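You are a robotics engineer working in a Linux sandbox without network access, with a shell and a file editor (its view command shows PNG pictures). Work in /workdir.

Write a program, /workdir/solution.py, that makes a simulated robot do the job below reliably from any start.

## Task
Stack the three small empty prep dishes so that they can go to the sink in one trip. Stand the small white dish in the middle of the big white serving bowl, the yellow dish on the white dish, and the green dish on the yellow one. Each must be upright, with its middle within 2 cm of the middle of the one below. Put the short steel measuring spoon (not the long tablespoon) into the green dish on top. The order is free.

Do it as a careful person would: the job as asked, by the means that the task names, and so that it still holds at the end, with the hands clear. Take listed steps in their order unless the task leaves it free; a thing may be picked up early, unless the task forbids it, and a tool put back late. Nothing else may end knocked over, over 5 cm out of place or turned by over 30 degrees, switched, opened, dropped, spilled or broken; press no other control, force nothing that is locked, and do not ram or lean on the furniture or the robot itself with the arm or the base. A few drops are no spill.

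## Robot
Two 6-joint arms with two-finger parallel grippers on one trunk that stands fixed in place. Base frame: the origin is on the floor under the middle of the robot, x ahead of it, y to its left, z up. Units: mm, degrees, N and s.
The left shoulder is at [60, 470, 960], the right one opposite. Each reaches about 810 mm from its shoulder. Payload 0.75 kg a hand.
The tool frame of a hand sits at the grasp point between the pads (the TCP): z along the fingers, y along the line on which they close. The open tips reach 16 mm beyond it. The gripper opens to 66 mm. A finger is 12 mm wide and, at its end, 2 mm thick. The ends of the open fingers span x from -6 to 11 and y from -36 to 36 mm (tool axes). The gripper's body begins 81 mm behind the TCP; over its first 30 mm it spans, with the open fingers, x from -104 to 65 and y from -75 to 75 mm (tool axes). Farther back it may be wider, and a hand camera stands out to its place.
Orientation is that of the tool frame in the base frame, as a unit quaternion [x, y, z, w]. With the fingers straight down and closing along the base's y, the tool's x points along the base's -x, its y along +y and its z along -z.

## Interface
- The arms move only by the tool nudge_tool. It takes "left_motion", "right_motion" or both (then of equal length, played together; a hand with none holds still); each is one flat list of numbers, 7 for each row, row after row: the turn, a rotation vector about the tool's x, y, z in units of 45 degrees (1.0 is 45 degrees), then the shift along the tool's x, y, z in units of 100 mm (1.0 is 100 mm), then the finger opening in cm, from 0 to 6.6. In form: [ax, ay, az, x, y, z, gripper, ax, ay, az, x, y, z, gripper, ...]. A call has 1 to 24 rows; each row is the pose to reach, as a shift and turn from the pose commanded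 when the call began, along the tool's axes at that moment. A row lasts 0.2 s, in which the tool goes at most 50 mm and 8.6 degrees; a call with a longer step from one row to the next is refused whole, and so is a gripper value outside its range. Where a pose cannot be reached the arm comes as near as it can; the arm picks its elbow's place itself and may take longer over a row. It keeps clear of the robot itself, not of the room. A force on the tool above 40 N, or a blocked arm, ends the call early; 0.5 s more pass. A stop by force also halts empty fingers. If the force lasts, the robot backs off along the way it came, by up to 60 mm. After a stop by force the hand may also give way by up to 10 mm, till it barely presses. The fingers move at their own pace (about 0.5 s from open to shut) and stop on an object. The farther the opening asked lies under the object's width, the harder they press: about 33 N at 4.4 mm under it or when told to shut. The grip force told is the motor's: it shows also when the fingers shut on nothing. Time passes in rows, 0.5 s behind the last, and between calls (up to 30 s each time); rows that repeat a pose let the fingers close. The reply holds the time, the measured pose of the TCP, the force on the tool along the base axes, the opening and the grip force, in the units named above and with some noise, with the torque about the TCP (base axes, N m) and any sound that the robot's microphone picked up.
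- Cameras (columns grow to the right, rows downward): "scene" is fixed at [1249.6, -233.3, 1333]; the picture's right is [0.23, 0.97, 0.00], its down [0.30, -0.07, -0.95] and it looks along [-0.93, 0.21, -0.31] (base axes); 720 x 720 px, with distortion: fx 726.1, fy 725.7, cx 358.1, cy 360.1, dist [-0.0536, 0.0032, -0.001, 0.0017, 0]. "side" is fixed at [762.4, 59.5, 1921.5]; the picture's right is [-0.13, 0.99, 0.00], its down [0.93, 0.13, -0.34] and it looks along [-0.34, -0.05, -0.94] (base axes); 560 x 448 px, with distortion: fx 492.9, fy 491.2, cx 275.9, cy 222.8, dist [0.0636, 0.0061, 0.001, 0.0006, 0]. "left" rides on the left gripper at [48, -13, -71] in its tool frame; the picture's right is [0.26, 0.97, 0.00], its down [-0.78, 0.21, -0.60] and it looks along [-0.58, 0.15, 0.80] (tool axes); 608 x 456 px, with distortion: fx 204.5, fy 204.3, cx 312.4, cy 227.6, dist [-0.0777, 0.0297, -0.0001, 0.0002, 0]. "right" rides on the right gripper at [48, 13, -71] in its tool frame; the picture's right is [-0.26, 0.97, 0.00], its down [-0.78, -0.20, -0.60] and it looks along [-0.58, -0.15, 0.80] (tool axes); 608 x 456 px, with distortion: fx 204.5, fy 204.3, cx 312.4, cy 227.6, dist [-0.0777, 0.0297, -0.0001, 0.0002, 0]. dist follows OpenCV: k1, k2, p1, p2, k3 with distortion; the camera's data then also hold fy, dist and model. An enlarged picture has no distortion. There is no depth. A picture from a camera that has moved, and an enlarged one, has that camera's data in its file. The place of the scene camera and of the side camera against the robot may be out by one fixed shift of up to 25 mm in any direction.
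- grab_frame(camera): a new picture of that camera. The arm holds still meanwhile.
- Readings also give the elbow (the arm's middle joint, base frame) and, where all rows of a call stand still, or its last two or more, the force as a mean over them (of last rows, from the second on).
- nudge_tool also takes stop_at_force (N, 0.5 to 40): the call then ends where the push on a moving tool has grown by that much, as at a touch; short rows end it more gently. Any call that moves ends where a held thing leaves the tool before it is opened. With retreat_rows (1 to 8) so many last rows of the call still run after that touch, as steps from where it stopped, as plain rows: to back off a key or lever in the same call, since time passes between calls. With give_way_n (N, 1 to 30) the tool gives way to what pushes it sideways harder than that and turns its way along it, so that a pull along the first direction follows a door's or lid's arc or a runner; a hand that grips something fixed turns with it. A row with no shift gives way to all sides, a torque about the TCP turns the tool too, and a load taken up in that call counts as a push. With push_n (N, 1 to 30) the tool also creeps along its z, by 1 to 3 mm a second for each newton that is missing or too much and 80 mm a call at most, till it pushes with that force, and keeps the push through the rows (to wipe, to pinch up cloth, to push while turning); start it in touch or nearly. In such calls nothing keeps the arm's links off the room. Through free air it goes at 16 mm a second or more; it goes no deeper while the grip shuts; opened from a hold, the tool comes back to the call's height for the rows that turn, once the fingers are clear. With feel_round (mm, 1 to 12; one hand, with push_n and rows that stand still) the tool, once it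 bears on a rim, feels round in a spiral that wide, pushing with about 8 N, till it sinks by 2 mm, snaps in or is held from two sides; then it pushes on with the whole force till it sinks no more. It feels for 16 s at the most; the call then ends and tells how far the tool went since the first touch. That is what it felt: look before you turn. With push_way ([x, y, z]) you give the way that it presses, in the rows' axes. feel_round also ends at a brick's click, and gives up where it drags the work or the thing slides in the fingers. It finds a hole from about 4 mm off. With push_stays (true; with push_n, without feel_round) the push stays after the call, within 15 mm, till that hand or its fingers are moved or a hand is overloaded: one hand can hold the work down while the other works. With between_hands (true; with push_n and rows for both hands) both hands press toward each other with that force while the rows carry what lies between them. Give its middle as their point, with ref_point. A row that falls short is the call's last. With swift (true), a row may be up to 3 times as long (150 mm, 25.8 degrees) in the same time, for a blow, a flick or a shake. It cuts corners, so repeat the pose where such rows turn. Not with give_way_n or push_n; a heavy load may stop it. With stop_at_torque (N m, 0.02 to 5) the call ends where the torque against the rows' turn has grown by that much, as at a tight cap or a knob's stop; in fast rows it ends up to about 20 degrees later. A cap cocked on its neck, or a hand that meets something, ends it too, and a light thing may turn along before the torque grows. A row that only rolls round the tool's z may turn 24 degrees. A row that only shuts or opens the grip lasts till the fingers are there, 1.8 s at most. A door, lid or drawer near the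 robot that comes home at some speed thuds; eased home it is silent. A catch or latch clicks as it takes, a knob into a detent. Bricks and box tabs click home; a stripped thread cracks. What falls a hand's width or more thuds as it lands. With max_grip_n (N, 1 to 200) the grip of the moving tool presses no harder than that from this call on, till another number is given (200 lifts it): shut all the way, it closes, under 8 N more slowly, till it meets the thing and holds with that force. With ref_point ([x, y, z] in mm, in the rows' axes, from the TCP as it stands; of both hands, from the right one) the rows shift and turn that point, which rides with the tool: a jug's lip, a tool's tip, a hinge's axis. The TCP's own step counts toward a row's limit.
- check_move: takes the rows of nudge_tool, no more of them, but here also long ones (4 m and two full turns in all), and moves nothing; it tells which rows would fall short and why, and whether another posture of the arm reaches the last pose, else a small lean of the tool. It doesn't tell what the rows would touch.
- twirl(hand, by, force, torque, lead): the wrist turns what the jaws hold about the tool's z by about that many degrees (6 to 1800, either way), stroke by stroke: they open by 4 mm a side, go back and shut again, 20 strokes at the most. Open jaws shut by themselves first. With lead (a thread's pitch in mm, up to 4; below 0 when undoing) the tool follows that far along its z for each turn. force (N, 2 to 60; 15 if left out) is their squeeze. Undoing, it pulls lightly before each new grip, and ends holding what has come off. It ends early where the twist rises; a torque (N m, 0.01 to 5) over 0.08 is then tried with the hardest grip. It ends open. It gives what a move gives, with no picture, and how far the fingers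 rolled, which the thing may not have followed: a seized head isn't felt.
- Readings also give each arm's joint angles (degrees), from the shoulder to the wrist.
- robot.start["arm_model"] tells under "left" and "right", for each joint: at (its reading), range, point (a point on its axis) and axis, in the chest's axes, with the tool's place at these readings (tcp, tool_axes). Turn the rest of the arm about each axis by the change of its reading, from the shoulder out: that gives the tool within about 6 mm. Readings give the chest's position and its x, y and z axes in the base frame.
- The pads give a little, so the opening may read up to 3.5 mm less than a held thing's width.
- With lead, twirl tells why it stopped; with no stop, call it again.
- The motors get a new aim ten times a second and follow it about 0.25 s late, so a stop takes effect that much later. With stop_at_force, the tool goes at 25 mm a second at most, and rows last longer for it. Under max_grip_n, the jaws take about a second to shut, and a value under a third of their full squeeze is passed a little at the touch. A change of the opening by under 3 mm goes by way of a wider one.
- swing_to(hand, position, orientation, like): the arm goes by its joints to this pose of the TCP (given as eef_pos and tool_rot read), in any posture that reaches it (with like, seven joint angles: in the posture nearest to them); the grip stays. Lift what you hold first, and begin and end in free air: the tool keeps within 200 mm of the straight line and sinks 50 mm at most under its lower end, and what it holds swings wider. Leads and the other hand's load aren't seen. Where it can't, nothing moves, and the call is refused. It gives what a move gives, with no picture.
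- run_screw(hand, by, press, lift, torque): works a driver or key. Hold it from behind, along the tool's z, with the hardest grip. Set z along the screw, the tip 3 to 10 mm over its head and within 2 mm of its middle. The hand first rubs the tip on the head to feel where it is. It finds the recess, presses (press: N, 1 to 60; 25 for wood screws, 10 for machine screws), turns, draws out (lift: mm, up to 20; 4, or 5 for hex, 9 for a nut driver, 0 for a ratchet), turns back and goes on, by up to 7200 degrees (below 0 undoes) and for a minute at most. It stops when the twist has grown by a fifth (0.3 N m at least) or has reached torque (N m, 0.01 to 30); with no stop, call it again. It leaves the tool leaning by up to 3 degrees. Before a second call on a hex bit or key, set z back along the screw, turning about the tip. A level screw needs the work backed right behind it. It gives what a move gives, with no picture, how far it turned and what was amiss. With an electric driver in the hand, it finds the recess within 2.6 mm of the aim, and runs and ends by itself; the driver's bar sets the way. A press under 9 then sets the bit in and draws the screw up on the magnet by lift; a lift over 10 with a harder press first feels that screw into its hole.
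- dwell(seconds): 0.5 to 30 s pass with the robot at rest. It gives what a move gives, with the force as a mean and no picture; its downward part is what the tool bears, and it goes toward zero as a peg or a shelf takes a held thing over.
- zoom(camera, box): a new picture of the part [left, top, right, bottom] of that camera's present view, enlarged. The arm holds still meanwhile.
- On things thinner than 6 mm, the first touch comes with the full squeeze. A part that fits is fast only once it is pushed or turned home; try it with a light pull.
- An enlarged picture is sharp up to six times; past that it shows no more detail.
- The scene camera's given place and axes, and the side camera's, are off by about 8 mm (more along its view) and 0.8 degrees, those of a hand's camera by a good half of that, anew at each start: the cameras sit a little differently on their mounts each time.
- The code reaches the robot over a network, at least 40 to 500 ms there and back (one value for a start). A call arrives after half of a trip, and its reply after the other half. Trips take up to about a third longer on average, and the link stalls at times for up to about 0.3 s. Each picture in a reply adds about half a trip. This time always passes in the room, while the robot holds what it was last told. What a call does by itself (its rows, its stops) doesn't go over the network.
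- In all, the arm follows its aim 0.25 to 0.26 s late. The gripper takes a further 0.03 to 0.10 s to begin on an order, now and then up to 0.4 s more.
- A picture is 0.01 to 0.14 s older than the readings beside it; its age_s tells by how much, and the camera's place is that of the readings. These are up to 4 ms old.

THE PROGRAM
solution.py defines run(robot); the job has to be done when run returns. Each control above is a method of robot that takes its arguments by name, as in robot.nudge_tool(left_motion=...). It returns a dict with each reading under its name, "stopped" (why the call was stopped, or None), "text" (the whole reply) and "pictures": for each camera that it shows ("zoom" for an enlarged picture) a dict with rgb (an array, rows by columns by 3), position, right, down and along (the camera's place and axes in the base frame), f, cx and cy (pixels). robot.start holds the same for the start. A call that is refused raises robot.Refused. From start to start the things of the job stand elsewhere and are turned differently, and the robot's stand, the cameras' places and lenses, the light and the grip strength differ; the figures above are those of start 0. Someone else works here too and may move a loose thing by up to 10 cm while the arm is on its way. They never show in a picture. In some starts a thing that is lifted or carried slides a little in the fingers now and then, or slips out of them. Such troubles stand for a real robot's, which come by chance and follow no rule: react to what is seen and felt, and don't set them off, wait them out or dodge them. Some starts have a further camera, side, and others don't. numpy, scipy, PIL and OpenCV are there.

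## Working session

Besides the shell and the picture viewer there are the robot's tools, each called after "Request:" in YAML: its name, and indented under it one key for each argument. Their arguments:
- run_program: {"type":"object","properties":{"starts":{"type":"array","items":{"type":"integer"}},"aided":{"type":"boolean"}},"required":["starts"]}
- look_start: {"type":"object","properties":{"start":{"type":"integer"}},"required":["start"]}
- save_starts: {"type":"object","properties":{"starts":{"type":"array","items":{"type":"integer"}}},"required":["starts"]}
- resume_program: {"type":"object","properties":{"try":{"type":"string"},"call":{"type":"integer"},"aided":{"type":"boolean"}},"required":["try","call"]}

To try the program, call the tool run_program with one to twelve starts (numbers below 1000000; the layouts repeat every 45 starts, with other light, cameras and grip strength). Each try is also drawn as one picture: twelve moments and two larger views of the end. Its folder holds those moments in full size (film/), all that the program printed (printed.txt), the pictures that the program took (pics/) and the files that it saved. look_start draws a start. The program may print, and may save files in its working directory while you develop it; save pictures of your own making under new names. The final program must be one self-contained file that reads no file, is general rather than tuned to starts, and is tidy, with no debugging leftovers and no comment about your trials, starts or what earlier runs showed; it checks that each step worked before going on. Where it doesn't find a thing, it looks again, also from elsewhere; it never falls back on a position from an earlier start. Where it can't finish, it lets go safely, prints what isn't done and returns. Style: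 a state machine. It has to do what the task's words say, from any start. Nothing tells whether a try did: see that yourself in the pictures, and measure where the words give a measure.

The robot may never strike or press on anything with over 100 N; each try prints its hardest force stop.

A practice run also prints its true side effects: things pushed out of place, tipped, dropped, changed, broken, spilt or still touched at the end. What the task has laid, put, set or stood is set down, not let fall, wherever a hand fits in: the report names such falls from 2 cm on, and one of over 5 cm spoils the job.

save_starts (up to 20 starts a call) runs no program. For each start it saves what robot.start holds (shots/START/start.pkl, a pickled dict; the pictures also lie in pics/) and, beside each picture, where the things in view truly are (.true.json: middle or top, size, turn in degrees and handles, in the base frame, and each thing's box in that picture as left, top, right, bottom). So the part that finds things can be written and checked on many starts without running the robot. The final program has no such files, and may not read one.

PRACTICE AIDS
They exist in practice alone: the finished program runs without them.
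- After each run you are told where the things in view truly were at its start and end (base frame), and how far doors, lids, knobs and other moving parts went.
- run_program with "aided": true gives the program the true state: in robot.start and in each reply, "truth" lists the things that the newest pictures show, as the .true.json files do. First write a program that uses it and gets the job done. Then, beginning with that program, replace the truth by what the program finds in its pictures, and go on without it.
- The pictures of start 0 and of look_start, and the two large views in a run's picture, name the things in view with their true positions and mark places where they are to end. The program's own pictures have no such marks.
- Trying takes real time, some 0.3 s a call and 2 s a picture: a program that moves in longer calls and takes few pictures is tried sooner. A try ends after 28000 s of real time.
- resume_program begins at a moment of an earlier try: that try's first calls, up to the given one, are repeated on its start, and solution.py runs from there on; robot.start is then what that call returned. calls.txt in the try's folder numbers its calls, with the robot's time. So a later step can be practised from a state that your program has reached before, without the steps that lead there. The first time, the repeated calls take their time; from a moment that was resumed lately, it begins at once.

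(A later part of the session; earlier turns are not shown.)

```bash
cd /workdir; cat src/c_plan.py
```

```text
# ---------------------------------------------------------------------------------------- planning

APPROACH_OPENING = 30.0
UNFIT = 100.0  # a plan that costs this much breaks a limit
AROUND = turn(UP, np.arange(0, 360, 5))
SPOON_PINCH = along_handle(np.array(-27.0))
BOWL_PULL = 38.0
BOWL_GRIPS = shift([119, 0, -18]) @ turn(LEFT, 195) @ turn(UP, [-90, 90]) @ shift(-FINGERTIP)


def box_points(low, high):
    grid = np.stack(np.meshgrid(*[np.linspace(a, b, int((b - a) / 16) + 2) for a, b in zip(low, high)]), -1).reshape(-1, 3)
    return grid[(np.isclose(grid, low) | np.isclose(grid, high)).sum(1) >= 2]


def body_points(hand):
    """The edges of the gripper's rail, camera, camera arm, motor and wrist in the tool frame."""
    y = -13 * SIDE[hand]
    boxes = [((-20, -75, -96), (20, 75, -79)), ((45, y - 10, -88), (65, y + 10, -67)), ((20, y - 10, -98), (55, y + 10, -88)),
             ((-110, -25, -135), (-60, 25, -95)), ((-32, -35, -220), (32, 35, -92))]
    return np.vstack([box_points(*box) for box in boxes])


def finger_corners(opening, behind):
    """For each finger, the four corners of its section at these distances behind the tip."""
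    flanks = np.maximum(-1.5 - 0.35 * behind, -29), 8.4 + 0.2 * behind
    faces = 0.35 + 0.1 * behind, np.minimum(2.4 + 0.44 * behind, 23)
    return np.array([[[x, side * (opening / 2 + y), FINGERTIP[2] - behind] for x in flanks for y in faces]
                     for side in (-1, 1)]).transpose(0, 3, 1, 2)


def section_distance(section):
    """Distance to the wall of a round thing, as a table over radius and height."""
    wall = np.vstack([np.linspace(a, b, 40) for a, b in zip(section, section[1:])])
    return cKDTree(wall).query(np.moveaxis(np.mgrid[0:190, -160:60], 0, -1))[0] - 3


BODY = {hand: body_points(hand) for hand in HANDS}
FINGERS = finger_corners(APPROACH_OPENING, np.array([0, 8, 16, 26, 38, 50, 65])).reshape(-1, 3)
WALL_DISTANCE = {"bowl": section_distance(BOWL_SECTION), "dish": section_distance(DISH_SECTION)}
DISH_POINTS = apply(AROUND[::6], np.array([[DISH_RADIUS, 0, 0], [DISH_WALL, 0, -DISH_HEIGHT]])).reshape(-1, 3)
BOWL_POINTS = apply(AROUND[::2], np.insert(BOWL_SECTION, 1, 0, 1)).reshape(-1, 3)
SPOON_POINTS = np.vstack([SPOON_HEAD + SPOON_HEAD_AXES * np.vstack([AROUND[::6, :3, 0], -UP]), along_handle(np.arange(-62.0, 27, 8))])


def shape_points(name):
    return {"spoon": SPOON_POINTS, "bowl": BOWL_POINTS}.get(name, DISH_POINTS)


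def shape_parts(name):
    """The shape in convex pieces."""
    return np.split(SPOON_POINTS, [13]) if name == "spoon" else [shape_points(name)]


def clearance(points, things):
    """The least distance of each set of points from the walls of these bowls and dishes."""
    least = np.full(points.shape[:-2], 60.0)
    for name, pose in things.items():
        if name != "spoon":
            local = points - place(pose)
            radius = np.clip(np.hypot(local[..., 0], local[..., 1]) + 0.5, 0, 189).astype(int)
            height = np.clip(local[..., 2] + 160.5, 0, 219).astype(int)
            least = np.minimum(least, WALL_DISTANCE["bowl" if name == "bowl" else "dish"][radius, height].min(-1))
    return least


def squeeze(room, tight, ample):
    """A cost that grows as the room shrinks from ample to tight, and leaps if there is less."""
    return (np.maximum(ample - room, 0) / (ample - tight)) ** 2 + UNFIT * (room < tight) * (1 + (tight - room) / 10)


def posture_cost(arm, poses):
    joints = arm.joints(poses)
    margin = np.degrees(np.minimum(joints - JOINT_RANGE[0], JOINT_RANGE[1] - joints)).min(-1)
    return (3 * squeeze(STRETCH - norm(arm.wrist(poses)), 0, 50) + squeeze(margin, 0, 12)
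            + 0.1 * joints[..., 5] ** 2 + 0.3 * joints[..., 3] ** 2)


def grips(name):
    """Tool poses in the frame of a thing that hold it, each with a cost.

    A dish is pinched by its wall. The spoon is pinched where its handle is wide and low, for there it does not
    roll over; the fingertips touch the counter and the camera looks at its head.
    """
    options = []
    if name == "spoon":
        for tilt in range(-30, 41, 10):
            for roll in (-16, -8, 0, 8, 16):
                tool = turn(AHEAD, roll) @ turn(LEFT, tilt) @ turn(AHEAD, 180)
                tip = (SPOON_PINCH + 4 * tool[:3, 2]) * FLAT + 5 * abs(tool[2, 0]) * UP
                options.append((shift(tip) @ tool @ shift(-FINGERTIP), (tilt / 20) ** 2 + (roll / 8) ** 2))
    else:
        for side in (-1, 1):
            for tilt in range(10, 56, 3):
                for depth in (18, 15, 12):
                    tip = np.array([depth * np.tan(np.radians(tilt)) / 2, side * DISH_WALL, -depth])
                    cost = ((tilt - 10) / 30) ** 2 + (max(tilt - 45, 0) / 6) ** 2 + ((18 - depth) / 5) ** 2
                    options.append((shift(tip) @ turn(LEFT, 180 - tilt) @ shift(-FINGERTIP), cost))
    return sorted(options, key=lambda option: option[1])


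def berths(name, support, support_name):
    """The poses, with their costs, in which a thing may be let go on its support."""
    if name == "spoon":
        options = []
        for pitch in (38, 48, 58):
            for roll in range(-180, 180, 20):
                lying = shift([17, 0, 20 - DISH_DEPTH]) @ turn(LEFT, pitch) @ turn(AHEAD, roll)
                options.append((lying @ shift(-SPOON_HEAD), ((pitch - 38) / 14) ** 2 + min(abs(roll) / 35, 2) ** 2))
    else:
        options = [(shift((SEAT[support_name] + gap) * UP), gap / 2) for gap in (0, 4, 8)]
    poses = np.concatenate([support @ AROUND @ pose for pose, _ in options])
    return poses, np.repeat([cost for _, cost in options], len(AROUND))


def stances(name, pose):
    """The poses that a thing cannot be told from, with their costs."""
    if name == "spoon":
        return pose @ shift(SPOON_PINCH) @ turn(UP, [-8, 0, 8]) @ shift(-SPOON_PINCH), np.array([2.0, 0.0, 2.0])
    return pose @ AROUND, np.zeros(len(AROUND))


class Planner:
    """Chooses tool poses that the arm reaches well and whose way down from above is free."""

    def __init__(self, arms, things, clutter):
        self.arms, self.things, self.clutter = arms, things, clutter

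    def crowding(self, arm, name, tools, grip):
        ways = arm.raised(tools[:, None], np.array([0.0, 12, 25, 40, 60, 85, 120]))
        others = {other: pose for other, pose in self.things.items() if other != name}
        body, fingers = apply(ways, BODY[arm.hand]), apply(ways, FINGERS)
        load = apply(ways[:, 1:] @ np.linalg.inv(grip), shape_points(name))
        room = np.minimum(clearance(body, others), body[..., 2].min(-1) - COUNTER - 5).min(1)
        cost = 4 * squeeze(room, 3, 22) + 2 * squeeze(clearance(fingers, others).min(1), 2, 14)
        return cost + squeeze(clearance(load, others).min(1), 0, 6) + 4 * self.clutter.under(body[:, 0])

    def cheapest(self, arm, name, grip, poses, costs, limit=UNFIT):
        """The best tool pose that holds the thing by this grip in one of these poses, and its cost."""
        tools = poses @ grip
        near = (norm(arm.wrist(tools)) < STRETCH + (0 if limit <= UNFIT else np.inf)) & (tools[:, 2, 2] < 0)
        if not near.any():
            return None, np.inf
        tools = tools[near]
        costs = costs[near] + posture_cost(arm, tools)
        order, best = np.argsort(costs), (None, np.inf)
        for batch in np.split(order, range(12, len(order), 12)):
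            if not costs[batch[0]] < min(best[1], limit):
                break
            total = costs[batch] + self.crowding(arm, name, tools[batch], grip)
            if total.min() < min(best[1], limit):
                best = tools[batch[total.argmin()]], total.min()
        return best

    def transfer(self, name, start, goals):
        """The cheapest way to take a thing from start to one of the goals: cost, hand, grip, pick pose."""
        best = (UNFIT, None, None, None)
        for arm in self.arms.values():
            for grip, cost in grips(name):
                pick, more = self.cheapest(arm, name, grip, *stances(name, start), best[0] - cost)
                if cost + more < best[0]:
                    cost += more + self.cheapest(arm, name, grip, *goals, best[0] - cost - more)[1]
                    if cost < best[0]:
                        best = (cost, arm.hand, grip, pick)
        return best
```

```bash
cd /workdir; cat src/d_vision.py
```

```text
# ------------------------------------------------------------------------------------------ vision

# How strongly a step in red, green and blue, and any step in brightness, speaks for an edge of a thing.
EDGE = {"white": (-0.5, -0.5, 1.0, 0.7), "bowl": (-0.5, -0.5, 1.0, 0.4), "yellow": (0.4, 0.4, -0.8, 0.0),
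        "green": (-1.3, 0.8, -0.1, 0.0), "bright": (0.4, 0.4, 0.2, 0.0), "dark": (-0.4, -0.4, -0.2, 0.0)}
RIM_ROUNDING, FOOT_RADIUS, SHOULDER_RADIUS, GLAZE_RADIUS = 2.5, 42.5, 43.3, 42.0


def ramp(value, low, high):
    return np.clip((value - low) / (high - low), 0, 1)


class View:
    """A picture with its camera, and a record of what stands in the way."""

    def __init__(self, picture, correction=np.eye(4), arm=None):
        self.arm = arm  # that bears the camera
        self.rgb = cv2.GaussianBlur(np.asarray(picture["rgb"], np.float32), (0, 0), 0.7)
        camera = shift(np.array(picture["position"], float))
        camera[:3, :3] = np.array([picture["right"], picture["down"], picture["along"]]).T
        self.camera = correction @ camera
        self.focal = np.array([picture["f"], picture.get("fy", picture["f"])])
        self.centre = np.array([picture["cx"], picture["cy"]])
        self.distortion = list(picture.get("dist", np.zeros(5)))[:4]
        self.depth = np.full(self.rgb.shape[:2], 1e5, np.float32)
        self.counter = np.array([1.3, 1.07, 0.63])

    @property
    def eye(self):
        return place(self.camera)

    def project(self, points):
        local = (points - self.eye) @ self.camera[:3, :3]
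        x, y = np.moveaxis(np.clip(local[..., :2] / np.maximum(local[..., 2:], 1e-3), -2.5, 2.5), -1, 0)
        k1, k2, p1, p2 = self.distortion
        r = x * x + y * y
        gain = 1 + k1 * np.minimum(r, 4) + k2 * np.minimum(r, 4) ** 2
        return np.stack([x * gain + 2 * p1 * x * y + p2 * (r + 2 * x * x),
                         y * gain + 2 * p2 * x * y + p1 * (r + 2 * y * y)], -1) * self.focal + self.centre

    @staticmethod
    def sample(image, pixels):
        pixels = pixels.astype(np.float32).reshape(len(pixels), -1, 2)
        return cv2.remap(image, pixels[..., 0], pixels[..., 1], cv2.INTER_LINEAR, borderMode=cv2.BORDER_REPLICATE)

    def sees(self, points):
        pixels, size = self.project(points), np.array(self.depth.shape[::-1])
        column, row = np.moveaxis(np.clip(pixels, 0, size - 1).astype(int), -1, 0)
        return ((pixels > 3) & (pixels < size - 4)).all(-1) & (norm(points - self.eye) < self.depth[row, column])

    def frame(self, points):
        """The part of the picture that holds these points: left, top, right, bottom."""
        pixels, size = self.project(points), np.array(self.depth.shape[::-1])
        low = np.clip(pixels.min(0), 0, size - 30)
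        return [int(value) for value in (*low, *np.clip(pixels.max(0), low + 30, size))]

    def cover(self, points):
        """Note that the convex body with these corners hides what lies behind it."""
        mask = np.zeros(self.depth.shape, np.uint8)
        cv2.fillConvexPoly(mask, cv2.convexHull(self.project(points).astype(np.int32)), 1)
        mask = cv2.dilate(mask, np.ones((7, 7), np.uint8)) > 0
        self.depth[mask] = np.minimum(self.depth[mask], norm(points - self.eye).mean())

    def cover_fingers(self, tool, opening):
        for finger in finger_corners(opening, np.arange(0, 80, 8)):
            for near, far in zip(finger, finger[1:]):
                self.cover(apply(tool, np.vstack([near, far])))


def edge_set(points, tangents, outward, look, keep=slice(None)):
    return np.hstack([points, tangents, outward, np.tile(EDGE[look], (len(points), 1))])[keep]


def outline(name, eye):
    """The edges of a dish or the bowl as seen from eye, in its own frame."""
    distance, height = norm(eye * FLAT), eye[2]
    radial = (turn(UP, bearing(eye) + 2.5) @ AROUND)[:, :3, 0]
    tangent = np.cross(UP, radial)

    def contour(radius, z, toward):
        middle = radial * radius + z * UP
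        side = unit(np.cross(tangent, middle - eye))
        side *= np.sign((side * toward).sum(1))[:, None]
        return middle + RIM_ROUNDING * side, tangent, side

    near = radial @ eye > (BOWL_RADIUS if name == "bowl" else DISH_RADIUS)
    outward = radial - UP * np.where(near, 1, -1)[:, None] * np.sign(height)
    if name == "bowl":
        return edge_set(*contour(BOWL_RADIUS - RIM_ROUNDING, -RIM_ROUNDING, outward), name)
    edges = [edge_set(*contour(FOOT_RADIUS - RIM_ROUNDING, RIM_ROUNDING - DISH_HEIGHT, radial - UP), name,
                      near != (height < -DISH_HEIGHT))]
    if name == "white":
        edges.append(edge_set(*contour(DISH_WALL, -RIM_ROUNDING, radial + UP), name, near != (height > 0)))
        edges.append(edge_set(*contour(DISH_WALL, -RIM_ROUNDING, UP - radial), "bright", near & (height > 5)))
    else:
        inward = UP * np.where(near, 1, -1)[:, None] - radial
        edges.append(edge_set(radial * GLAZE_RADIUS, tangent, inward, name, near | (height > 0.35 * distance)))
    if distance > DISH_RADIUS + 15:
        z = np.r_[-4, -7, np.linspace(-14, 4 - DISH_HEIGHT, 9)]
        radius = np.interp(z, [-DISH_HEIGHT, -10, -8], [FOOT_RADIUS, SHOULDER_RADIUS, DISH_RADIUS])
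        for side in (-1, 1):
            normal = turn(UP, bearing(eye) + side * np.degrees(np.arccos(radius / distance)))[:, :3, 0]
            points = normal * radius[:, None] + z[:, None] * UP
            at_rim = points + (eye - points) * (-z / np.maximum(height - z, 1))[:, None]
            edges.append(edge_set(points, np.tile(UP, (len(z), 1)), normal, name,
                                  (norm(at_rim * FLAT) > DISH_RADIUS - 0.5) | (height < 0)))
    return np.vstack(edges)


def fingertip_outline(view, tool, opening):
    """The edges of both fingertips in the tool frame."""
    edges = []
    for finger in finger_corners(opening, np.array([0, 24])):
        corners = finger.reshape(-1, 3)
        hull = cv2.convexHull(view.project(apply(tool, corners)).astype(np.float32), returnPoints=False)[:, 0]
        for a, b in zip(corners[hull], corners[np.roll(hull, 1)]):
            if max(a[2], b[2]) > FINGERTIP[2] - 1:
                points = a + (b - a) * np.linspace(0.12, 0.88, int(norm(b - a) / 1.5))[:, None]
                edges.append(edge_set(points, 0 * points + b - a, points - corners.mean(0), "dark"))
    return np.vstack(edges)


def edge_offsets(view, pose, edges, reach):
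    """Search across each edge: its normal in the picture, the pixels to the best step, and how clear that is."""
    points, tangents, outward = (edges[:, i:i + 3] for i in (0, 3, 6))
    pixels = view.project(apply(pose, points))
    along = unit(view.project(apply(pose, points + 0.2 * unit(tangents))) - pixels)
    across = along[:, ::-1] * [1, -1]
    across *= np.sign(((view.project(apply(pose, points + 0.2 * unit(outward))) - pixels) * across).sum(1))[:, None]
    steps = np.arange(-reach - 1.5, reach + 1.6, 0.5)
    line = pixels[:, None] + across[:, None] * steps[:, None]
    profile = sum(view.sample(view.rgb, line + along[:, None] * side) for side in (-1.5, 0, 1.5)) / 3
    change = (profile[:, :-4] - profile[:, 4:]) / (profile.mean((1, 2), keepdims=True) + 10)
    response = (change / view.counter * edges[:, None, 9:12]).sum(2) + edges[:, 12:] * np.abs(change.mean(2))
    left, middle, right, steps = response[:, :-2], response[:, 1:-1], response[:, 2:], steps[3:-3]
    peaks = np.maximum(middle, 0) * (middle >= left) * (middle >= right)
    best = np.arange(len(edges)), (peaks * np.exp(-(steps / reach) ** 2)).argmax(1)
    fine = (right - left)[best] / np.maximum((2 * middle - left - right)[best], 1e-6) / 4
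    return across, steps[best[1]] + np.clip(fine, -0.5, 0.5), peaks[best] ** 2 / (peaks[best] ** 2 + 0.06 ** 2)


@dataclass
class Sighting:
    pose: np.ndarray
    quality: float  # the share of the visible outline that lies on an edge in the picture
    score: float
    doubt: np.ndarray = None  # the covariance of the pose, as a twist


def fit_edges(view, edges_for, guess, doubt, start, reaches=(8, 6, 4, 3, 2, 2)):
    """Move an outline from start onto the picture's edges. doubt: mm and degrees by which guess may be off."""
    stiffness = 1 / np.r_[doubt[:3], np.radians([doubt[3], doubt[3], 0.01])] ** 2
    pose = start
    for reach in reaches:
        edges = edges_for(pose)
        if len(edges) < 14:
            return None
        across, offset, clarity = edge_offsets(view, pose, edges, reach)
        points = apply(pose, edges[:, :3])
        moves = [*np.eye(3), *[np.cross(axis, points - place(pose)) / 50 for axis in np.eye(3)]]
        slopes = np.stack([((view.project(points + 0.1 * move) - view.project(points)) * across).sum(1) for move in moves], 1)
        slopes *= [10, 10, 10, 500, 500, 500]
        back, spread, step = twist(pose, guess), max(reach / 3, 0.6), np.zeros(6)
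        for width in (3, 1.5, 1, 1):
            weight = clarity / (1 + ((offset - slopes @ step) / (width * spread)) ** 2) ** 2 / (2 * spread) ** 2
            covariance = np.linalg.inv(slopes.T * weight @ slopes + np.diag(stiffness))
            step = covariance @ (slopes.T * weight @ offset + stiffness * back)
        pose = moved(pose, step)
    support = (clarity * np.exp(-((offset - slopes @ step) / 1.2) ** 2)).sum()
    return Sighting(pose, support / len(edges), support / (len(edges) + 12) - 0.01 * stiffness @ (back - step) ** 2, covariance)


def best_fit(view, edges_for, guess, doubt, step):
    """The best fit from starts all round the guess, so many mm from it."""
    offsets = np.vstack([np.zeros(3), step * np.eye(3), -step * np.eye(3), 1.2 * step * (np.mgrid[:2, :2, :2].reshape(3, -1).T * 2 - 1)])
    fits = [fit_edges(view, edges_for, guess, doubt, shift(offset) @ guess) for offset in offsets]
    return max((fit for fit in fits if fit), key=lambda fit: fit.score, default=Sighting(guess, 0.0, 0.0))


def track(view, name, guess, millimetres=10.0, degrees=4.0):
    """Measure a dish or the bowl near its guessed pose."""
    def edges_for(pose):
        edges = outline(name, place(relative(pose, view.camera)))
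        return edges[view.sees(apply(pose, edges[:, :3]))]

    return best_fit(view, edges_for, guess, [millimetres] * 3 + [degrees], min(0.6 * millimetres, 7))


def fingertips(view, tool, opening):
    """Where the picture shows the tool to be."""
    edges = fingertip_outline(view, tool, opening)
    return best_fit(view, lambda pose: edges, tool, [6, 6, 6, 0.01], 4)
```

```bash
cd /workdir; cat src/e_search.py
```

```text
# ------------------------------------------------------------------------------------------ search

WORK_AREA = (180, 830), (-640, 640)
CLEAR_SIGHT = 680.0  # how far a hand's camera shows small things well


def counter_grid(step, area=WORK_AREA):
    """Points on the counter, as rows along x and columns along y."""
    (x0, x1), (y0, y1) = area
    return np.stack(np.broadcast_arrays(*np.ogrid[x0:x1:step, y0:y1:step], COUNTER), -1)


def counter_colour(view):
    """The counter's colour in this camera, free of its brightness."""
    points = counter_grid(12, ((330, 720), (-420, 420))).reshape(-1, 3)
    colours = view.sample(view.rgb, view.project(points[view.sees(points)]))[:, 0] + 3
    return np.median(colours / colours.mean(1, keepdims=True), 0)


def colour_maps(view):
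    """How surely each pixel is white, yellow, green or bare counter, judged against the counter's colour."""
    red, green, blue = np.moveaxis(np.log((view.rgb + 3) / view.counter), -1, 0)
    light = view.rgb.mean(2) / np.percentile(view.rgb.mean(2), 85)
    white = ramp(blue - red, 0.04, 0.16) * ramp(blue - red, 0.8, 0.6) * ramp(green - red, 0.32, 0.2)
    maps = {"white": white * ramp(light, 0.15, 0.3), "bowl": white * ramp(light, 0.45, 0.65),
            "yellow": ramp(red - blue, 0.5, 0.9), "green": ramp(green - red, 0.18, 0.35),
            "bare": ramp(blue - red, 0.2, 0.1) * ramp(blue - red, -0.42, -0.3) * ramp(np.abs(green - red), 0.15, 0.1) * ramp(light, 0.25, 0.4)}
    return {colour: share.astype(np.float32) for colour, share in maps.items()}


def ring(radius, z, degrees):
    return turn(UP, np.array(degrees, float))[:, :3, 0] * radius + z * UP


def colour_match(view, name, middles):
    """How well the colours fit an upright dish or bowl with the middle of its rim at each of these points."""
    maps = colour_maps(view)
    facing = shift(middles) @ turn(UP, bearing(view.eye - middles))

    def share(colour, *rings):
        points = apply(facing, np.vstack(rings))
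        seen = view.sees(points)
        values = view.sample(maps[colour], view.project(points))
        return np.where(seen.mean(1) > 0.35, (values * seen).sum(1) / np.maximum(seen.sum(1), 1), 0.5)

    far, near = range(90, 271, 30), range(-60, 61, 20)
    if name == "bowl":
        inside = share("bowl", ring(108, 0, range(0, 360, 15)), ring(75, 0, range(0, 360, 30)))
        return inside * (1 - share("white", ring(142, 0, far), ring(142, -BOWL_HEIGHT, near)))
    wall = share(name, *[ring(43, z, range(-50, 51, 25)) for z in (-8, -22, -36)])
    beyond = share(name, ring(57, 0, far), ring(57, -DISH_HEIGHT, near))
    if name == "white":
        wall *= 1 - np.minimum(2 * sum(share(other, ring(44, -3, range(-100, 101, 20))) for other in DISHES[1:]), 1)
    return share("white", ring(30, 0, range(0, 360, 40))) * wall * (1 - beyond)


def search(view, name, level, slack=10.0, area=WORK_AREA):
    """Find a dish or the bowl anywhere in the picture, its rim near this level; None if it is not there."""
    middles = counter_grid(12 if name == "bowl" else 7, area).reshape(-1, 3) * FLAT + level * UP
    middles = middles[view.sees(middles)]
    if not len(middles):
        return None
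    match, found = colour_match(view, name, middles), []
    for _ in range(3):
        if match.max() < 0.35:
            break
        middle = middles[match.argmax()]
        match[norm(middles - middle) < 40] = 0
        seen = track(view, name, shift(middle), slack, 4)
        seen.score *= colour_match(view, name, place(seen.pose)[None])[0]
        if seen.score > 0.25 and abs(seen.pose[2, 3] - level) < 3 * slack and lean(seen.pose) < 12:
            found.append(seen)
    return max(found, key=lambda seen: seen.score, default=None)


HEAD_POINTS = SPOON_HEAD + SPOON_HEAD_AXES * np.vstack([ring(0.85, 0, range(0, 360, 20)), ring(0.45, 0, range(0, 360, 60))])
HANDLE_POINTS = along_handle(np.arange(-60.0, 25, 3))
# All round the spoon, and where a longer handle would go on.
HALO_POINTS = np.vstack([SPOON_HEAD + ring(25, 0, range(-135, 136, 9)), HANDLE_POINTS[0] + ring(14, 0, range(90, 271, 30)),
                         HANDLE_POINTS[:-2] - 12 * LEFT, HANDLE_POINTS[:-2] + 12 * LEFT, along_handle(np.arange(-96.0, -74, 4))])


def blur(image, sigma):
    return cv2.GaussianBlur(image, (0, 0), sigma)


def sharpness(view):
    """How much the brightness changes from pixel to pixel."""
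    grey = np.log(view.rgb + 8).mean(2)
    return blur(np.abs(grey - blur(grey, 1.5)), 1.5)


class SteelMap:
    """A level plane seen from above. Steel shows on it by sharp edges, by being bluer than the counter, and by glints."""
    STEP = 1.5

    def __init__(self, view, area, level=COUNTER):
        self.eye, self.grid = view.eye, counter_grid(self.STEP, area) + (level - COUNTER + SPOON_HEAD[2]) * UP
        pixels, seen = view.project(self.grid), view.sees(self.grid) & (norm(self.grid - view.eye) < CLEAR_SIGHT)
        colours = np.log(view.sample(view.rgb, pixels) + 8)
        colours = (colours - np.median(colours[seen] if seen.any() else colours[0], 0)) * seen[..., None]
        green, blue, grey = colours[..., 1] - colours[..., 0], colours[..., 2] - colours[..., 0], colours.mean(2)
        bluer, brighter = (values + 1.28 - cv2.medianBlur(np.clip(100 * values + 128, 0, 255).astype(np.uint8), 51) / 100
                           for values in (blue, grey))
        signs = np.maximum(bluer, 0) / 0.14 + np.maximum(brighter / 0.25, -brighter / 0.6) + view.sample(sharpness(view), pixels) / 0.035
        steel = np.tanh(np.maximum(signs - 0.25, 0)) * seen
        foreign = np.maximum(ramp(-grey, 0.55, 0.8), ramp(np.abs(green - blue / 3), 0.1, 0.18))
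        self.seen = seen.astype(np.float32)
        self.steel = (steel * ramp(blur(foreign, 4), 0.6, 0.2)).astype(np.float32)
        self.taken = np.where(seen, np.max([steel, foreign, ramp(np.abs(blue), 0.25, 0.4)], 0), 0.35).astype(np.float32)

    def mean(self, image, poses, points):
        points = apply(poses, points) - self.eye
        points = self.eye + points * (self.grid[0, 0, 2] - self.eye[2]) / points[..., 2:]
        return View.sample(image, (points - self.grid[0, 0])[..., 1::-1] / self.STEP).mean(1)

    def match(self, poses):
        """How well a spoon in each of these poses fits: steel at its head and handle, nothing round about."""
        head, handle = (self.mean(self.steel, poses, points) / np.maximum(self.mean(self.seen, poses, points), 0.7)
                        for points in (HEAD_POINTS, HANDLE_POINTS))
        return np.sqrt(np.maximum(head, 0.1) * handle) - 1.3 * self.mean(self.taken, poses, HALO_POINTS)

    def overhang(self, pose):
        """The share of the steel joined to a spoon in this pose that lies outside it, as with a fork or a longer spoon."""
        pieces = cv2.connectedComponents((self.steel > 0.75).astype(np.uint8))[1]
        local = (self.grid - place(pose)) @ pose[:3, :3]
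        off = np.hypot(np.maximum(np.abs(local[..., 0]) - 48, 0), norm(local[..., 1:] - SPOON_HEAD[1:]))
        joined = np.isin(pieces, pieces[off < 8]) & (pieces > 0)
        return (joined & (off > 28)).sum() / max(joined.sum(), 1)

    def blobs(self, count):
        contrast = blur(self.steel, 5) - 0.8 * blur(self.taken, 18)
        peaks = (contrast == cv2.dilate(contrast, np.ones((9, 9)))) & (contrast > 0.1)
        return self.grid[peaks][np.argsort(-contrast[peaks])][:count]


def climb(score, state, steps):
    """The state near this one that scores best, and its score."""
    moves = np.stack(np.meshgrid(*[(0, -1, 1)] * len(steps)), -1).reshape(-1, len(steps)) * steps
    for scale in np.geomspace(1, 0.25, 7):
        scores = score(state + scale * moves)
        state = state + scale * moves[scores.argmax()]
    return state, scores.max()


def lying_spoon(states):
    """Poses of the spoon on the counter, from the x and y of its head, its bearing and its roll."""
    x, y, heading, roll = np.moveaxis(states, -1, 0)
    sin, cos = np.sin(np.radians(roll)), np.cos(np.radians(roll))
    height = COUNTER + np.hypot(SPOON_HEAD_AXES[1] * sin, SPOON_HEAD[2] * cos)
    return (shift(np.stack([x, y, height], -1)) @ turn(UP, heading) @ turn(LEFT, -4 * np.minimum(1 - cos, 1))
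            @ turn(AHEAD, roll) @ shift(-SPOON_HEAD))


def search_spoon(view, area):
    """The places that look like the short spoon, the best first; one that lies on its side is given as if it lay flat."""
    plane = SteelMap(view, area)

    def score(states):
        poses = lying_spoon(states)
        return plane.match(poses) - 0.03 * (1 - poses[:, 2, 2])

    starts, found = [], []
    for x, y, _ in plane.blobs(60):
        states = np.array([[x, y, heading, 0] for heading in range(0, 360, 5)])
        scores = score(states)
        starts.append((scores.max(), states[scores.argmax()]))
    for _, start in sorted(starts, key=lambda start: -start[0])[:6]:
        fits = [climb(score, start + [0, 0, 0, roll], np.array([3, 3, 3, 15])) for roll in (0, -50, 50)]
        state, quality = max(fits, key=lambda fit: fit[1])
        pinch = apply(lying_spoon(state), SPOON_PINCH[None])[0]
        flat = shift(pinch * FLAT + COUNTER * UP) @ turn(UP, state[2]) @ shift(-SPOON_PINCH * FLAT)
        found.append(Sighting(flat, quality, quality - plane.overhang(lying_spoon(state))))
    return sorted(found, key=lambda seen: -seen.score)


def glint(view, dish):
    """How much sharp contrast there is on a dish's floor: little on bare glaze, much on steel."""
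    floor = apply(dish, np.vstack([ring(radius, 8 - DISH_DEPTH, range(0, 360, 10)) for radius in range(2, 29, 2)]))
    at_rim = floor + (view.eye - floor) * (dish[2, 3] - floor[:, 2:]) / (view.eye[2] - floor[:, 2:])
    shown = view.sees(floor) & (norm(at_rim - place(dish)) < DISH_WALL - 8)
    return np.percentile(view.sample(sharpness(view), view.project(floor))[shown], 90) if shown.mean() > 0.4 else 0.0


class Clutter:
    """A map of where the counter is bare (0), taken up (1) or not seen yet (NaN)."""
    STEP = 5

    def __init__(self):
        self.grid = counter_grid(self.STEP)
        self.taken = np.full(self.grid.shape[:2], np.nan, np.float32)

    def add(self, view):
        grey = np.log(view.rgb.mean(2) + 8)
        wiry = ramp(np.abs(grey - blur(grey, 2)), 0.04, 0.08)
        taken = cv2.dilate(np.maximum(1 - colour_maps(view)["bare"], wiry), np.ones((3, 3)))
        seen = view.sees(self.grid) & (norm(self.grid - view.eye) < CLEAR_SIGHT)
        self.taken = np.fmin(self.taken, np.where(seen, view.sample(taken, view.project(self.grid)), np.nan))

    def crowded(self, radius, unseen):
        """For each cell, the worst within so many mm."""
        disc = cv2.getStructuringElement(cv2.MORPH_ELLIPSE, (2 * int(radius / self.STEP) + 1,) * 2)
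        return cv2.dilate(cv2.blur(np.nan_to_num(self.taken, nan=unseen), (3, 3)), disc)

    def under(self, points):
        """How likely each set of points is to meet something that lies on the counter."""
        cells = np.clip((points - self.grid[0, 0])[..., :2] / self.STEP + 0.5, 0, np.array(self.taken.shape) - 1).astype(int)
        return (self.crowded(10, 0.3)[cells[..., 0], cells[..., 1]] * ramp(points[..., 2] - COUNTER, 80, 55)).max(-1)

    def free_spots(self, radius):
        return self.grid[self.crowded(radius, 1.0) < 0.5]
```

```bash
cd /workdir; head -c 29000 src/f_job.py
```

```text
# --------------------------------------------------------------------------------------------- job

ORDER = DISHES + ("spoon",)
SUPPORT = dict(zip(ORDER, ("bowl",) + DISHES))
RESTING_LEVEL = {"bowl": COUNTER + BOWL_HEIGHT, "spoon": COUNTER, **dict.fromkeys(DISHES, COUNTER + DISH_HEIGHT)}
# Places of the left hand, mirrored for the right: position, bearing and tilt.
LOOKOUTS = (([290, 290, 1250], -15, 15), ([380, 170, 1200], -35, 25), ([330, 430, 1250], 5, 20), ([250, 220, 1230], -40, 0))
SEARCH_ROUND = [(hand, lookout) for lookout in LOOKOUTS for hand in ("right", "left")]
PARKING = ([270, 440, 1240], 0, 10)
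GOOD_FIT, SPOON_FIT, STEEL_GLINT = 0.45, 0.43, 0.085
HOVER = 40.0
MAX_PICKS, MAX_STEPS = 7, 160


class State(Enum):
    SURVEY = auto()
    INSPECT = auto()
    LOCATE = auto()
    PLAN = auto()
    PULL_BOWL = auto()
    APPROACH = auto()
    GRASP = auto()
    CARRY = auto()
    SET_DOWN = auto()
    RECOVER = auto()
    FINISH = auto()


def tool_pose(position, heading, tilt):
    return shift(np.array(position, float)) @ turn(UP, heading) @ turn(LEFT, 180 - tilt)


def around(pose, radius):
    return tuple((middle - radius, middle + radius) for middle in place(pose)[:2])


class Job:
    """The state machine. Each state is the method of its name and returns the next state."""

    def __init__(self, robot):
        self.robot = robot
        self.arms = {hand: Arm(robot, hand) for hand in HANDS}
        self.arm = self.arms["right"]
        self.mounts, self.tints = {}, {}  # per camera: how far it sits off, how it shows the counter
        self.things, self.clutter = {}, Clutter()
        self.planner = Planner(self.arms, self.things, self.clutter)
        self.stack = {}  # the poses, in the bowl's frame, of what has been put in its place
        self.name = None  # the thing in work
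        self.origin = None  # where it was picked up
        self.grip = None  # the tool's pose in that thing's frame
        self.stopover = None  # where it is to be set down on the counter, if it cannot go straight to the stack
        self.berth = None  # the pose in which it is to be let go, in its support's frame
        self.window = None  # a view past the held thing, and the tool's pose at that time
        self.searches = {name: cycle(SEARCH_ROUND) for name in RESTING_LEVEL}
        self.holding = self.bowl_pulled = False
        self.picks = dict.fromkeys(ORDER, 0)

    def run(self):
        state = State.SURVEY
        for _ in range(MAX_STEPS):
            try:
                state = getattr(self, state.name.lower())()
            except (Stopped, self.robot.Refused) as trouble:
                print(f"{state.name}: {trouble}")
                self.holding &= "left the tool" not in str(trouble)
                state = State.RECOVER
            if state is State.FINISH:
                break
        self.finish()

    # ---- seeing

    def look(self, camera=None, box=None):
        """A new view; a hand's camera is set right by where it shows the fingertips."""
        camera = camera or self.arm.hand
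        reply = self.robot.zoom(camera=camera, box=box) if box else self.robot.grab_frame(camera=camera)
        picture = reply["pictures"]["zoom" if box else camera]
        view = View(picture)
        if camera in HANDS:
            arm = self.arms[camera]
            best = self.mounts.get(camera, Sighting(np.eye(4), 0, 0))
            if not box and arm.opening > WIDE_OPEN - 2 and best.quality < 0.9:
                tips = fingertips(view, arm.reading, arm.opening)
                if tips.quality > max(best.quality, 0.6):
                    best = self.mounts[camera] = Sighting(relative(tips.pose, arm.reading), tips.quality, tips.score)
            view = View(picture, arm.pose @ best.pose @ np.linalg.inv(arm.reading), arm)
            view.cover_fingers(arm.pose, arm.opening)
        if camera not in self.tints:
            self.tints[camera] = counter_colour(view)
        view.counter = self.tints[camera]
        return view

    def zoom(self, view, pose, radius):
        return self.look(view.arm.hand, view.frame(apply(shift(place(pose)), ring(radius, 0, range(0, 360, 30)))))

    def find(self, view, name):
        """Search a view for a thing on the counter and note its pose."""
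        if name != "spoon":
            seen = search(view, name, RESTING_LEVEL[name], 10 if view.arm else 20)
            return seen and self.note(view, name, seen)
        tried = []
        for guess in search_spoon(view, WORK_AREA):
            if guess.score > 0.25 and len(tried) < 3 and all(apart(guess.pose, pose) > 60 for pose in tried):
                tried.append(guess.pose)
                for seen in search_spoon(self.zoom(view, guess.pose, 125), around(guess.pose, 130))[:1]:
                    if seen.score > SPOON_FIT:
                        return self.note(view, name, seen)
        return None

    def measure(self, view, name, millimetres=10.0, degrees=4.0):
        """Measure a thing afresh near where it is known to be."""
        known = self.things[name]
        if name != "spoon":
            seen = track(view, name, known, millimetres, degrees)
            return self.note(view, name, seen) if seen.quality > GOOD_FIT else None
        for seen in search_spoon(view, around(known, 130)):
            if seen.score > 0.8 * SPOON_FIT and apart(seen.pose, known) < 25 and seen.pose[:3, 0] @ known[:3, 0] > 0.93:
                return self.note(view, name, seen)
        return None

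    def note(self, view, name, seen):
        """Take in a sighting. What stands on the counter is upright, and so tells how the arm misreads its pose."""
        if name != "spoon" and lean(seen.pose) < 10:
            in_bowl = name != "bowl" and "bowl" in self.things and apart(seen.pose, self.things["bowl"]) < 100
            if view.arm and not in_bowl and abs(seen.pose[2, 3] - RESTING_LEVEL[name]) < 25:
                change = view.arm.calibrate(seen, RESTING_LEVEL[name])
                view.camera, seen.pose = change @ view.camera, change @ seen.pose
            seen.pose = moved(seen.pose, np.r_[0, 0, 0, righting(seen.pose)])
        self.put(name, seen.pose)
        return seen

    def put(self, name, pose):
        self.things[name] = pose
        if name == "bowl":
            self.things.update({stacked: pose @ local for stacked, local in self.stack.items()})

    def seek(self, name):
        """Look for a thing from one place after another, going on from where the last search ended."""
        for hand, lookout in islice(self.searches[name], len(SEARCH_ROUND)):
            self.use(hand)
            self.go_to(lookout)
            if self.find(self.look(), name) or (name != "spoon" and self.find(self.look("scene"), name)):
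                return True
        print(f"The {name} is not to be seen.")
        return False

    # ---- moving

    def headroom(self, tool):
        """How far the tool must rise from this pose to pass over everything, with what it holds."""
        points = [BODY[self.arm.hand], FINGERS]
        if self.holding:
            points.append(apply(np.linalg.inv(self.grip), shape_points(self.name)))
        tops = [pose[2, 3] + 40 * (name == "spoon") for name, pose in self.things.items() if name != self.name or not self.holding]
        return max(tops + [COUNTER + BOWL_HEIGHT]) + 20 - apply(tool, np.vstack(points))[:, 2].min()

    def above(self, tool, at_least=0.0):
        return self.arm.raised(tool, max(self.headroom(tool), at_least))

    def rise(self):
        height = self.headroom(self.arm.pose)
        if height > 3:
            self.arm.line(*self.arm.raised(self.arm.pose, np.linspace(0, height + 3, 5)[1:]))

    def travel(self, goal, jaws=None):
        self.rise()
        self.arm.jaws = self.arm.jaws if jaws is None else jaws
        self.arm.swing(goal)

    def go_to(self, station):
        (x, y, z), heading, tilt = station
        side = SIDE[self.arm.hand]
        self.travel(self.arm.within_reach(tool_pose([x, y * side, z], heading * side, tilt)), WIDE_OPEN)

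    def go_to_vantage(self, pose, height, aside=0.0):
        """Point the open fingers at a thing from so high above it, as steeply as the arm can."""
        for tilt in range(15, 61, 3):
            tool = tool_pose(place(pose), bearing(place(pose) - self.arm.shoulder) + aside, tilt)
            tool = tool @ shift(-UP * height / np.cos(np.radians(tilt)))
            if norm(self.arm.wrist(tool)) < STRETCH - 25:
                break
        self.travel(self.above(tool), WIDE_OPEN)

    def outlooks(self, over):
        """Poses near this one, the best first, from which the held thing does not hide the bowl."""
        view, tool = self.window
        steps = np.mgrid[-160:161:40, -160:161:40, 0:61:60].reshape(3, -1).T
        turned = shift(place(over) + steps)[:, None] @ turn(UP, [0, -25, 25]) @ shift(-place(over)) @ over
        poses = self.arm.within_reach(turned.reshape(-1, 4, 4), TAUT)
        rim = apply(self.things["bowl"], ring(BOWL_RADIUS, 0, range(0, 360, 10)))
        shown = view.sees(apply(tool @ np.linalg.inv(poses), rim)).mean(1)
        detour = norm(place(poses) - place(over)) / 500 + norm(poses[:, :3, 1] - over[:3, 1]) / 5
        return poses[np.argsort(detour - np.minimum(shown, 0.8) + posture_cost(self.arm, poses) / 10)]

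    def use(self, hand):
        """Work with this hand from now on, the other one out of its way."""
        if hand != self.arm.hand:
            self.go_to(PARKING)
            self.arm = self.arms[hand]

    def hand_for(self, pose):
        """The nearer hand, or the one at work if it is not much farther."""
        return min(HANDS, key=lambda hand: norm(place(pose) - SHOULDER[hand]) - 90 * (hand == self.arm.hand))

    def touch_counter(self, tool):
        """Lower the fingertips till they touch the counter."""
        self.arm.line(self.arm.raised(tool, 24.0), self.arm.raised(tool, 12.0), pace=8)
        for _ in range(3):
            self.arm.feel(shift(-9 * UP) @ tool)
            if self.arm.pose[2, 3] < tool[2, 3] + 8:
                break

    def grips_something(self):
        """The spoon's handle is so thin that only a picture tells."""
        return self.name == "spoon" or 1.8 < self.arm.opening < 16

    def let_go(self):
        """Open and withdraw: from a dish upward, from the spoon backward, lest a finger under it lift it."""
        self.holding = False
        self.arm.grip(APPROACH_OPENING if self.name != "spoon" else 22.0)
        pose = self.arm.pose
        self.arm.line(pose @ shift(-30 * UP) if self.name == "spoon" else self.arm.raised(pose, 30.0), pace=10)
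        self.rise()

    # ---- planning

    def goals(self):
        """The poses in which the thing in work may be let go next."""
        if self.stopover is not None:
            return stances(self.name, self.stopover)
        return berths(self.name, self.things[SUPPORT[self.name]], SUPPORT[self.name])

    def plan_stopover(self, goals):
        """A free spot on the counter that one grip reaches and another goes on from."""
        name, best = self.name, (UNFIT, None, None, None)
        spots = self.clutter.free_spots(80 if name == "spoon" else 60) * FLAT + RESTING_LEVEL[name] * UP
        others = [(pose, 200 if other == "bowl" else 130) for other, pose in self.things.items() if other != name]
        spots = spots[np.all([norm((spots - place(pose)) * FLAT) > room for pose, room in others], 0)]
        for _ in range(8):
            if not len(spots):
                break
            spot = spots[np.max([norm(spots - SHOULDER[hand]) for hand in HANDS], 0).argmin()]
            spots = spots[norm(spots - spot) > 50]
            for heading in range(0, 360, 60) if name == "spoon" else [0]:
                resting = shift(spot) @ turn(UP, heading)
                onward = self.planner.transfer(name, resting, goals)[0]
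                if onward < best[0]:
                    cost, *plan = self.planner.transfer(name, self.things[name], stances(name, resting))
                    if onward + cost < best[0]:
                        best, self.stopover = (onward + cost, *plan), resting
        return best

    # ---- states

    def survey(self):
        """Look over the counter with each hand, and with the fixed camera for what they miss."""
        best = {}
        for hand in ("right", "left"):
            self.use(hand)
            self.go_to(LOOKOUTS[0])
            view = self.look()
            for name in ("bowl",) + DISHES:
                seen = self.find(view, name)
                if seen and seen.score > best.get(name, (0, None))[0]:
                    best[name] = seen.score, seen.pose
            self.clutter.add(view)
        self.things.update({name: pose for name, (_, pose) in best.items()})
        missing = [name for name in ("bowl",) + DISHES if name not in best]
        view = missing and self.look("scene")
        for name in missing:
            self.find(view, name)
        return State.INSPECT

    def inspect(self):
        """Look into the bowl, check what was put there last, and choose what is next."""
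        if "bowl" not in self.things and not self.seek("bowl"):
            return State.FINISH
        self.use(self.hand_for(self.things["bowl"]))
        while True:
            for aside in (0, 30, -30):
                self.go_to_vantage(self.things["bowl"], 190, aside)
                view = self.look()
                if not (self.measure(view, "bowl", 15) or self.find(view, "bowl")):
                    del self.things["bowl"]
                    return State.INSPECT
                self.clutter.add(view)
                if self.confirm_top(view):
                    break
            else:
                self.stack.popitem()
                continue
            break
        self.name = next((name for name in ORDER if name not in self.stack), None)
        return State.LOCATE if self.name else State.FINISH

    def confirm_top(self, view):
        """See whether the topmost thing of the stack is there; a dish that stands badly is struck off."""
        dishes = [name for name in self.stack if name != "spoon"]
        if not dishes:
            return True
        name = dishes[-1]
        if not self.measure(view, name, 8, 5):
            return False
        self.stack[name] = relative(self.things["bowl"], self.things[name])
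        off = relative(self.things[SUPPORT[name]] @ shift(SEAT[SUPPORT[name]] * UP), self.things[name])
        if norm(place(off) * FLAT) > 15 or abs(off[2, 3]) > 14 or lean(off) > 9:
            self.stack.pop("spoon", None)
            del self.stack[name]
        return "spoon" not in self.stack or glint(view, self.things[name]) > STEEL_GLINT

    def locate(self):
        """Take a close look at the thing to be fetched."""
        name = self.name
        if name not in self.things and not self.seek(name):
            return State.FINISH
        self.use(self.hand_for(self.things[name]))
        for aside in (0, 35):
            self.go_to_vantage(self.things[name], 170, aside)
            view = self.look()
            found = (name != "spoon" and self.measure(view, name, 15)) or self.find(view, name)
            self.clutter.add(view)
            if found:
                return State.PLAN
        del self.things[name]
        return State.LOCATE

    def plan(self):
        """Choose hand and grip: straight to the stack, else by a stopover, else with the bowl drawn nearer."""
        self.stopover = None
        goals = self.goals()
        _, hand, self.grip, pick = self.planner.transfer(self.name, self.things[self.name], goals)
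        if hand is None:
            _, hand, self.grip, pick = self.plan_stopover(goals)
        if hand is None:
            if not self.stack and not self.bowl_pulled:
                return State.PULL_BOWL
            print(f"No way is free to bring the {self.name} to its place.")
            return State.FINISH
        self.use(hand)
        self.things[self.name] = pick @ np.linalg.inv(self.grip)
        return State.APPROACH

    def pull_bowl(self):
        """Pinch the bowl's rim and slide it a little toward the nearer arm."""
        self.bowl_pulled = True
        bowl = shift(place(self.things["bowl"]))
        self.use(min(HANDS, key=lambda hand: norm(place(bowl) - SHOULDER[hand])))
        arm = self.arm
        facing = bowl @ turn(UP, bearing(arm.shoulder - place(bowl)) + np.arange(-40, 41, 10))
        others = {name: pose for name, pose in self.things.items() if name != "bowl"}
        room = clearance(apply(facing @ shift(BOWL_PULL * AHEAD), BOWL_POINTS), others)
        costs = 4 * squeeze(room, 4, 20) + (np.arange(-40, 41, 10) / 20) ** 2
        options = [(*self.planner.cheapest(arm, "bowl", grip, facing, costs), grip) for grip in BOWL_GRIPS]
        tool, _, grip = min(options, key=lambda option: option[1])
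        if tool is None:
            return State.PLAN
        self.things["bowl"] = tool @ np.linalg.inv(grip)
        self.travel(self.above(tool, 60), 40.0)
        before = self.things["bowl"]
        if self.measure(self.look(), "bowl", 8, 2) and apart(before, self.things["bowl"]) < 20:
            tool = self.things["bowl"] @ grip
            arm.settle(arm.raised(tool, HOVER))
            arm.settle(tool)
            arm.grip(0.0)
            if arm.opening > 1.8:
                pull = shift(BOWL_PULL * self.things["bowl"][:3, 0] * FLAT)
                arm.follow(arm.straight(arm.pose, pull @ arm.pose, 4.0), touching=True)
                self.put("bowl", pull @ self.things["bowl"])
            self.let_go()
        else:
            self.bowl_pulled = False
        return State.INSPECT

    def approach(self):
        """Come down on the thing, measuring it anew on the way, till the fingers straddle it."""
        arm, name = self.arm, self.name
        planned = self.things[name]
        self.travel(self.above(planned @ self.grip), APPROACH_OPENING)
        for height in (HOVER + 35, HOVER) if name == "spoon" else (HOVER + 35, HOVER, 0.0):
            overlook = shift(AHEAD * 24 * (name == "spoon"))
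            arm.settle(arm.raised(self.things[name] @ overlook @ self.grip, height), 4.0 if height else 2.5)
            before = self.things[name]
            if not self.measure(self.look(), name, 8) and height <= HOVER:
                return State.LOCATE
            if apart(planned, self.things[name]) > 25 or (height == 0 and apart(before, self.things[name]) > 9):
                return State.LOCATE
        if name == "spoon":
            self.touch_counter(self.things[name] @ self.grip)
        return State.GRASP

    def grasp(self):
        """Shut the fingers, lift, and check that the thing came along."""
        name, arm = self.name, self.arm
        self.picks[name] += 1
        if self.picks[name] > MAX_PICKS:
            print(f"The {name} cannot be held.")
            return State.FINISH
        self.origin = self.things[name]
        arm.grip(0.0)
        self.holding = self.grips_something()
        if self.holding:
            arm.line(arm.raised(arm.pose, 25.0), pace=7)
            if name == "spoon" and arm.opening < 4:
                self.holding = self.see_spoon_on_edge()
        if self.holding and self.feel_and_see(self.look()):
            return State.CARRY
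        self.let_go()
        return State.LOCATE

    def see_spoon_on_edge(self):
        """Nearly shut fingers have either missed the spoon or turned it on edge, which swings its head aside."""
        self.arm.line(self.arm.raised(self.arm.pose, 40.0), pace=10)
        view, held = self.look(), self.arm.pose @ np.linalg.inv(self.grip)
        poses = (held @ shift(SPOON_PINCH) @ turn(UP, np.arange(-24, 25, 3))[:, None] @ turn(AHEAD, [-90, 90])
                 @ shift(-SPOON_PINCH)).reshape(-1, 4, 4)
        match = SteelMap(view, around(held, 130), held[2, 3]).match(poses)
        if any(seen.score > max(match.max(), SPOON_FIT) for seen in search_spoon(view, around(self.origin, 130))):
            return False
        self.grip = relative(poses[match.argmax()], self.arm.pose)
        return True

    def feel_and_see(self, view):
        """Check that the thing is still held, and measure how."""
        if not self.grips_something():
            return False
        if self.name != "spoon":
            seen = track(view, self.name, self.arm.pose @ np.linalg.inv(self.grip), 6, 6)
            if seen.quality > GOOD_FIT:
                self.grip = relative(seen.pose, self.arm.pose)
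        self.things[self.name] = self.arm.pose @ np.linalg.inv(self.grip)
        for part in shape_parts(self.name):
            view.cover(apply(self.things[self.name], part))
        self.window = view, self.arm.pose
        return True

    def carry(self):
        """Bring the thing near its place and see that the bowl is still there; else it goes back where it was."""
        tool, _ = self.planner.cheapest(self.arm, self.name, self.grip, *self.goals(), limit=np.inf)
        goal = tool @ np.linalg.inv(self.grip)
        if self.stopover is not None:
            self.berth = goal
            self.travel(self.above(tool, HOVER))
            return State.SET_DOWN
        self.berth = relative(self.things[SUPPORT[self.name]], goal)
        before, outlooks = self.things["bowl"], self.outlooks(self.above(tool, 70))
        for _ in range(3):
            self.travel(outlooks[0])
            outlooks = outlooks[norm(place(outlooks) - place(outlooks[0])) > 60]
            view = self.look()
            if not self.feel_and_see(view):
                return State.RECOVER
            if self.measure(view, "bowl", 10, 3) or self.find(view, "bowl"):
                return State.CARRY if apart(before, self.things["bowl"]) > 20 else State.SET_DOWN
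        self.stopover = self.origin
        return State.CARRY

    def set_down(self):
        """Lower the thing onto its support, measuring both once more, and let go when it stands."""
        arm, name = self.arm, self.name
        support = SUPPORT[name] if self.stopover is None else None

        def goal(height):
            """The spoon's head enters the dish in the middle, and goes on to the far wall below the rim."""
            berth = self.things[support] @ self.berth if support else self.berth
            aside = 11 * unit(berth[:3, 0] * FLAT) * (name == "spoon" and height > 20)
            return arm.raised(shift(-aside) @ berth @ self.grip, height)

        near = 45.0 if name == "spoon" else 22.0
        self.travel(self.above(goal(0.0), near))
        arm.line(goal(near), pace=12)
        view = self.look()
        if not self.feel_and_see(view):
            return State.RECOVER
        if support:
            self.measure(view, support, 4, 2)
        arm.settle(goal(near - 8), pace=5)
        arm.line(goal(6.0), pace=6)
        arm.line(goal(-3.0), pace=3, touching=True)
        self.things[name] = goal(0.0) @ np.linalg.inv(self.grip)
        if support:
            self.stack[name] = relative(self.things["bowl"], self.things[name])
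        self.let_go()
        return State.INSPECT

    def recover(self):
        """After a stop or a lost hold: go on with what is still held, else look for it again."""
        self.arm.send([self.arm.command] * 2)
        if self.holding and self.feel_and_see(self.look()):
            return State.CARRY
        if self.holding or self.name in self.things and self.name not in self.stack:
            self.things[self.name] = shift(place(self.things[self.name]) * FLAT + RESTING_LEVEL[self.name] * UP)
        self.let_go()
        return State.INSPECT

    def finish(self):
        """Put down what is still held, take the hands away and tell how things stand."""
        with suppress(Stopped, self.robot.Refused):
            if self.holding:
                self.stopover = self.origin
                self.carry()
                self.set_down()
        for _ in range(3):
            with suppress(Stopped, self.robot.Refused):
                self.go_to(PARKING)
                break
        missing = [name for name in ORDER if name not in self.stack]
        print("Not in place: " + ", ".join(missing) if missing else "The dishes are stacked and the spoon is in the green one.")


def run(robot):
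    Job(robot).run()
```

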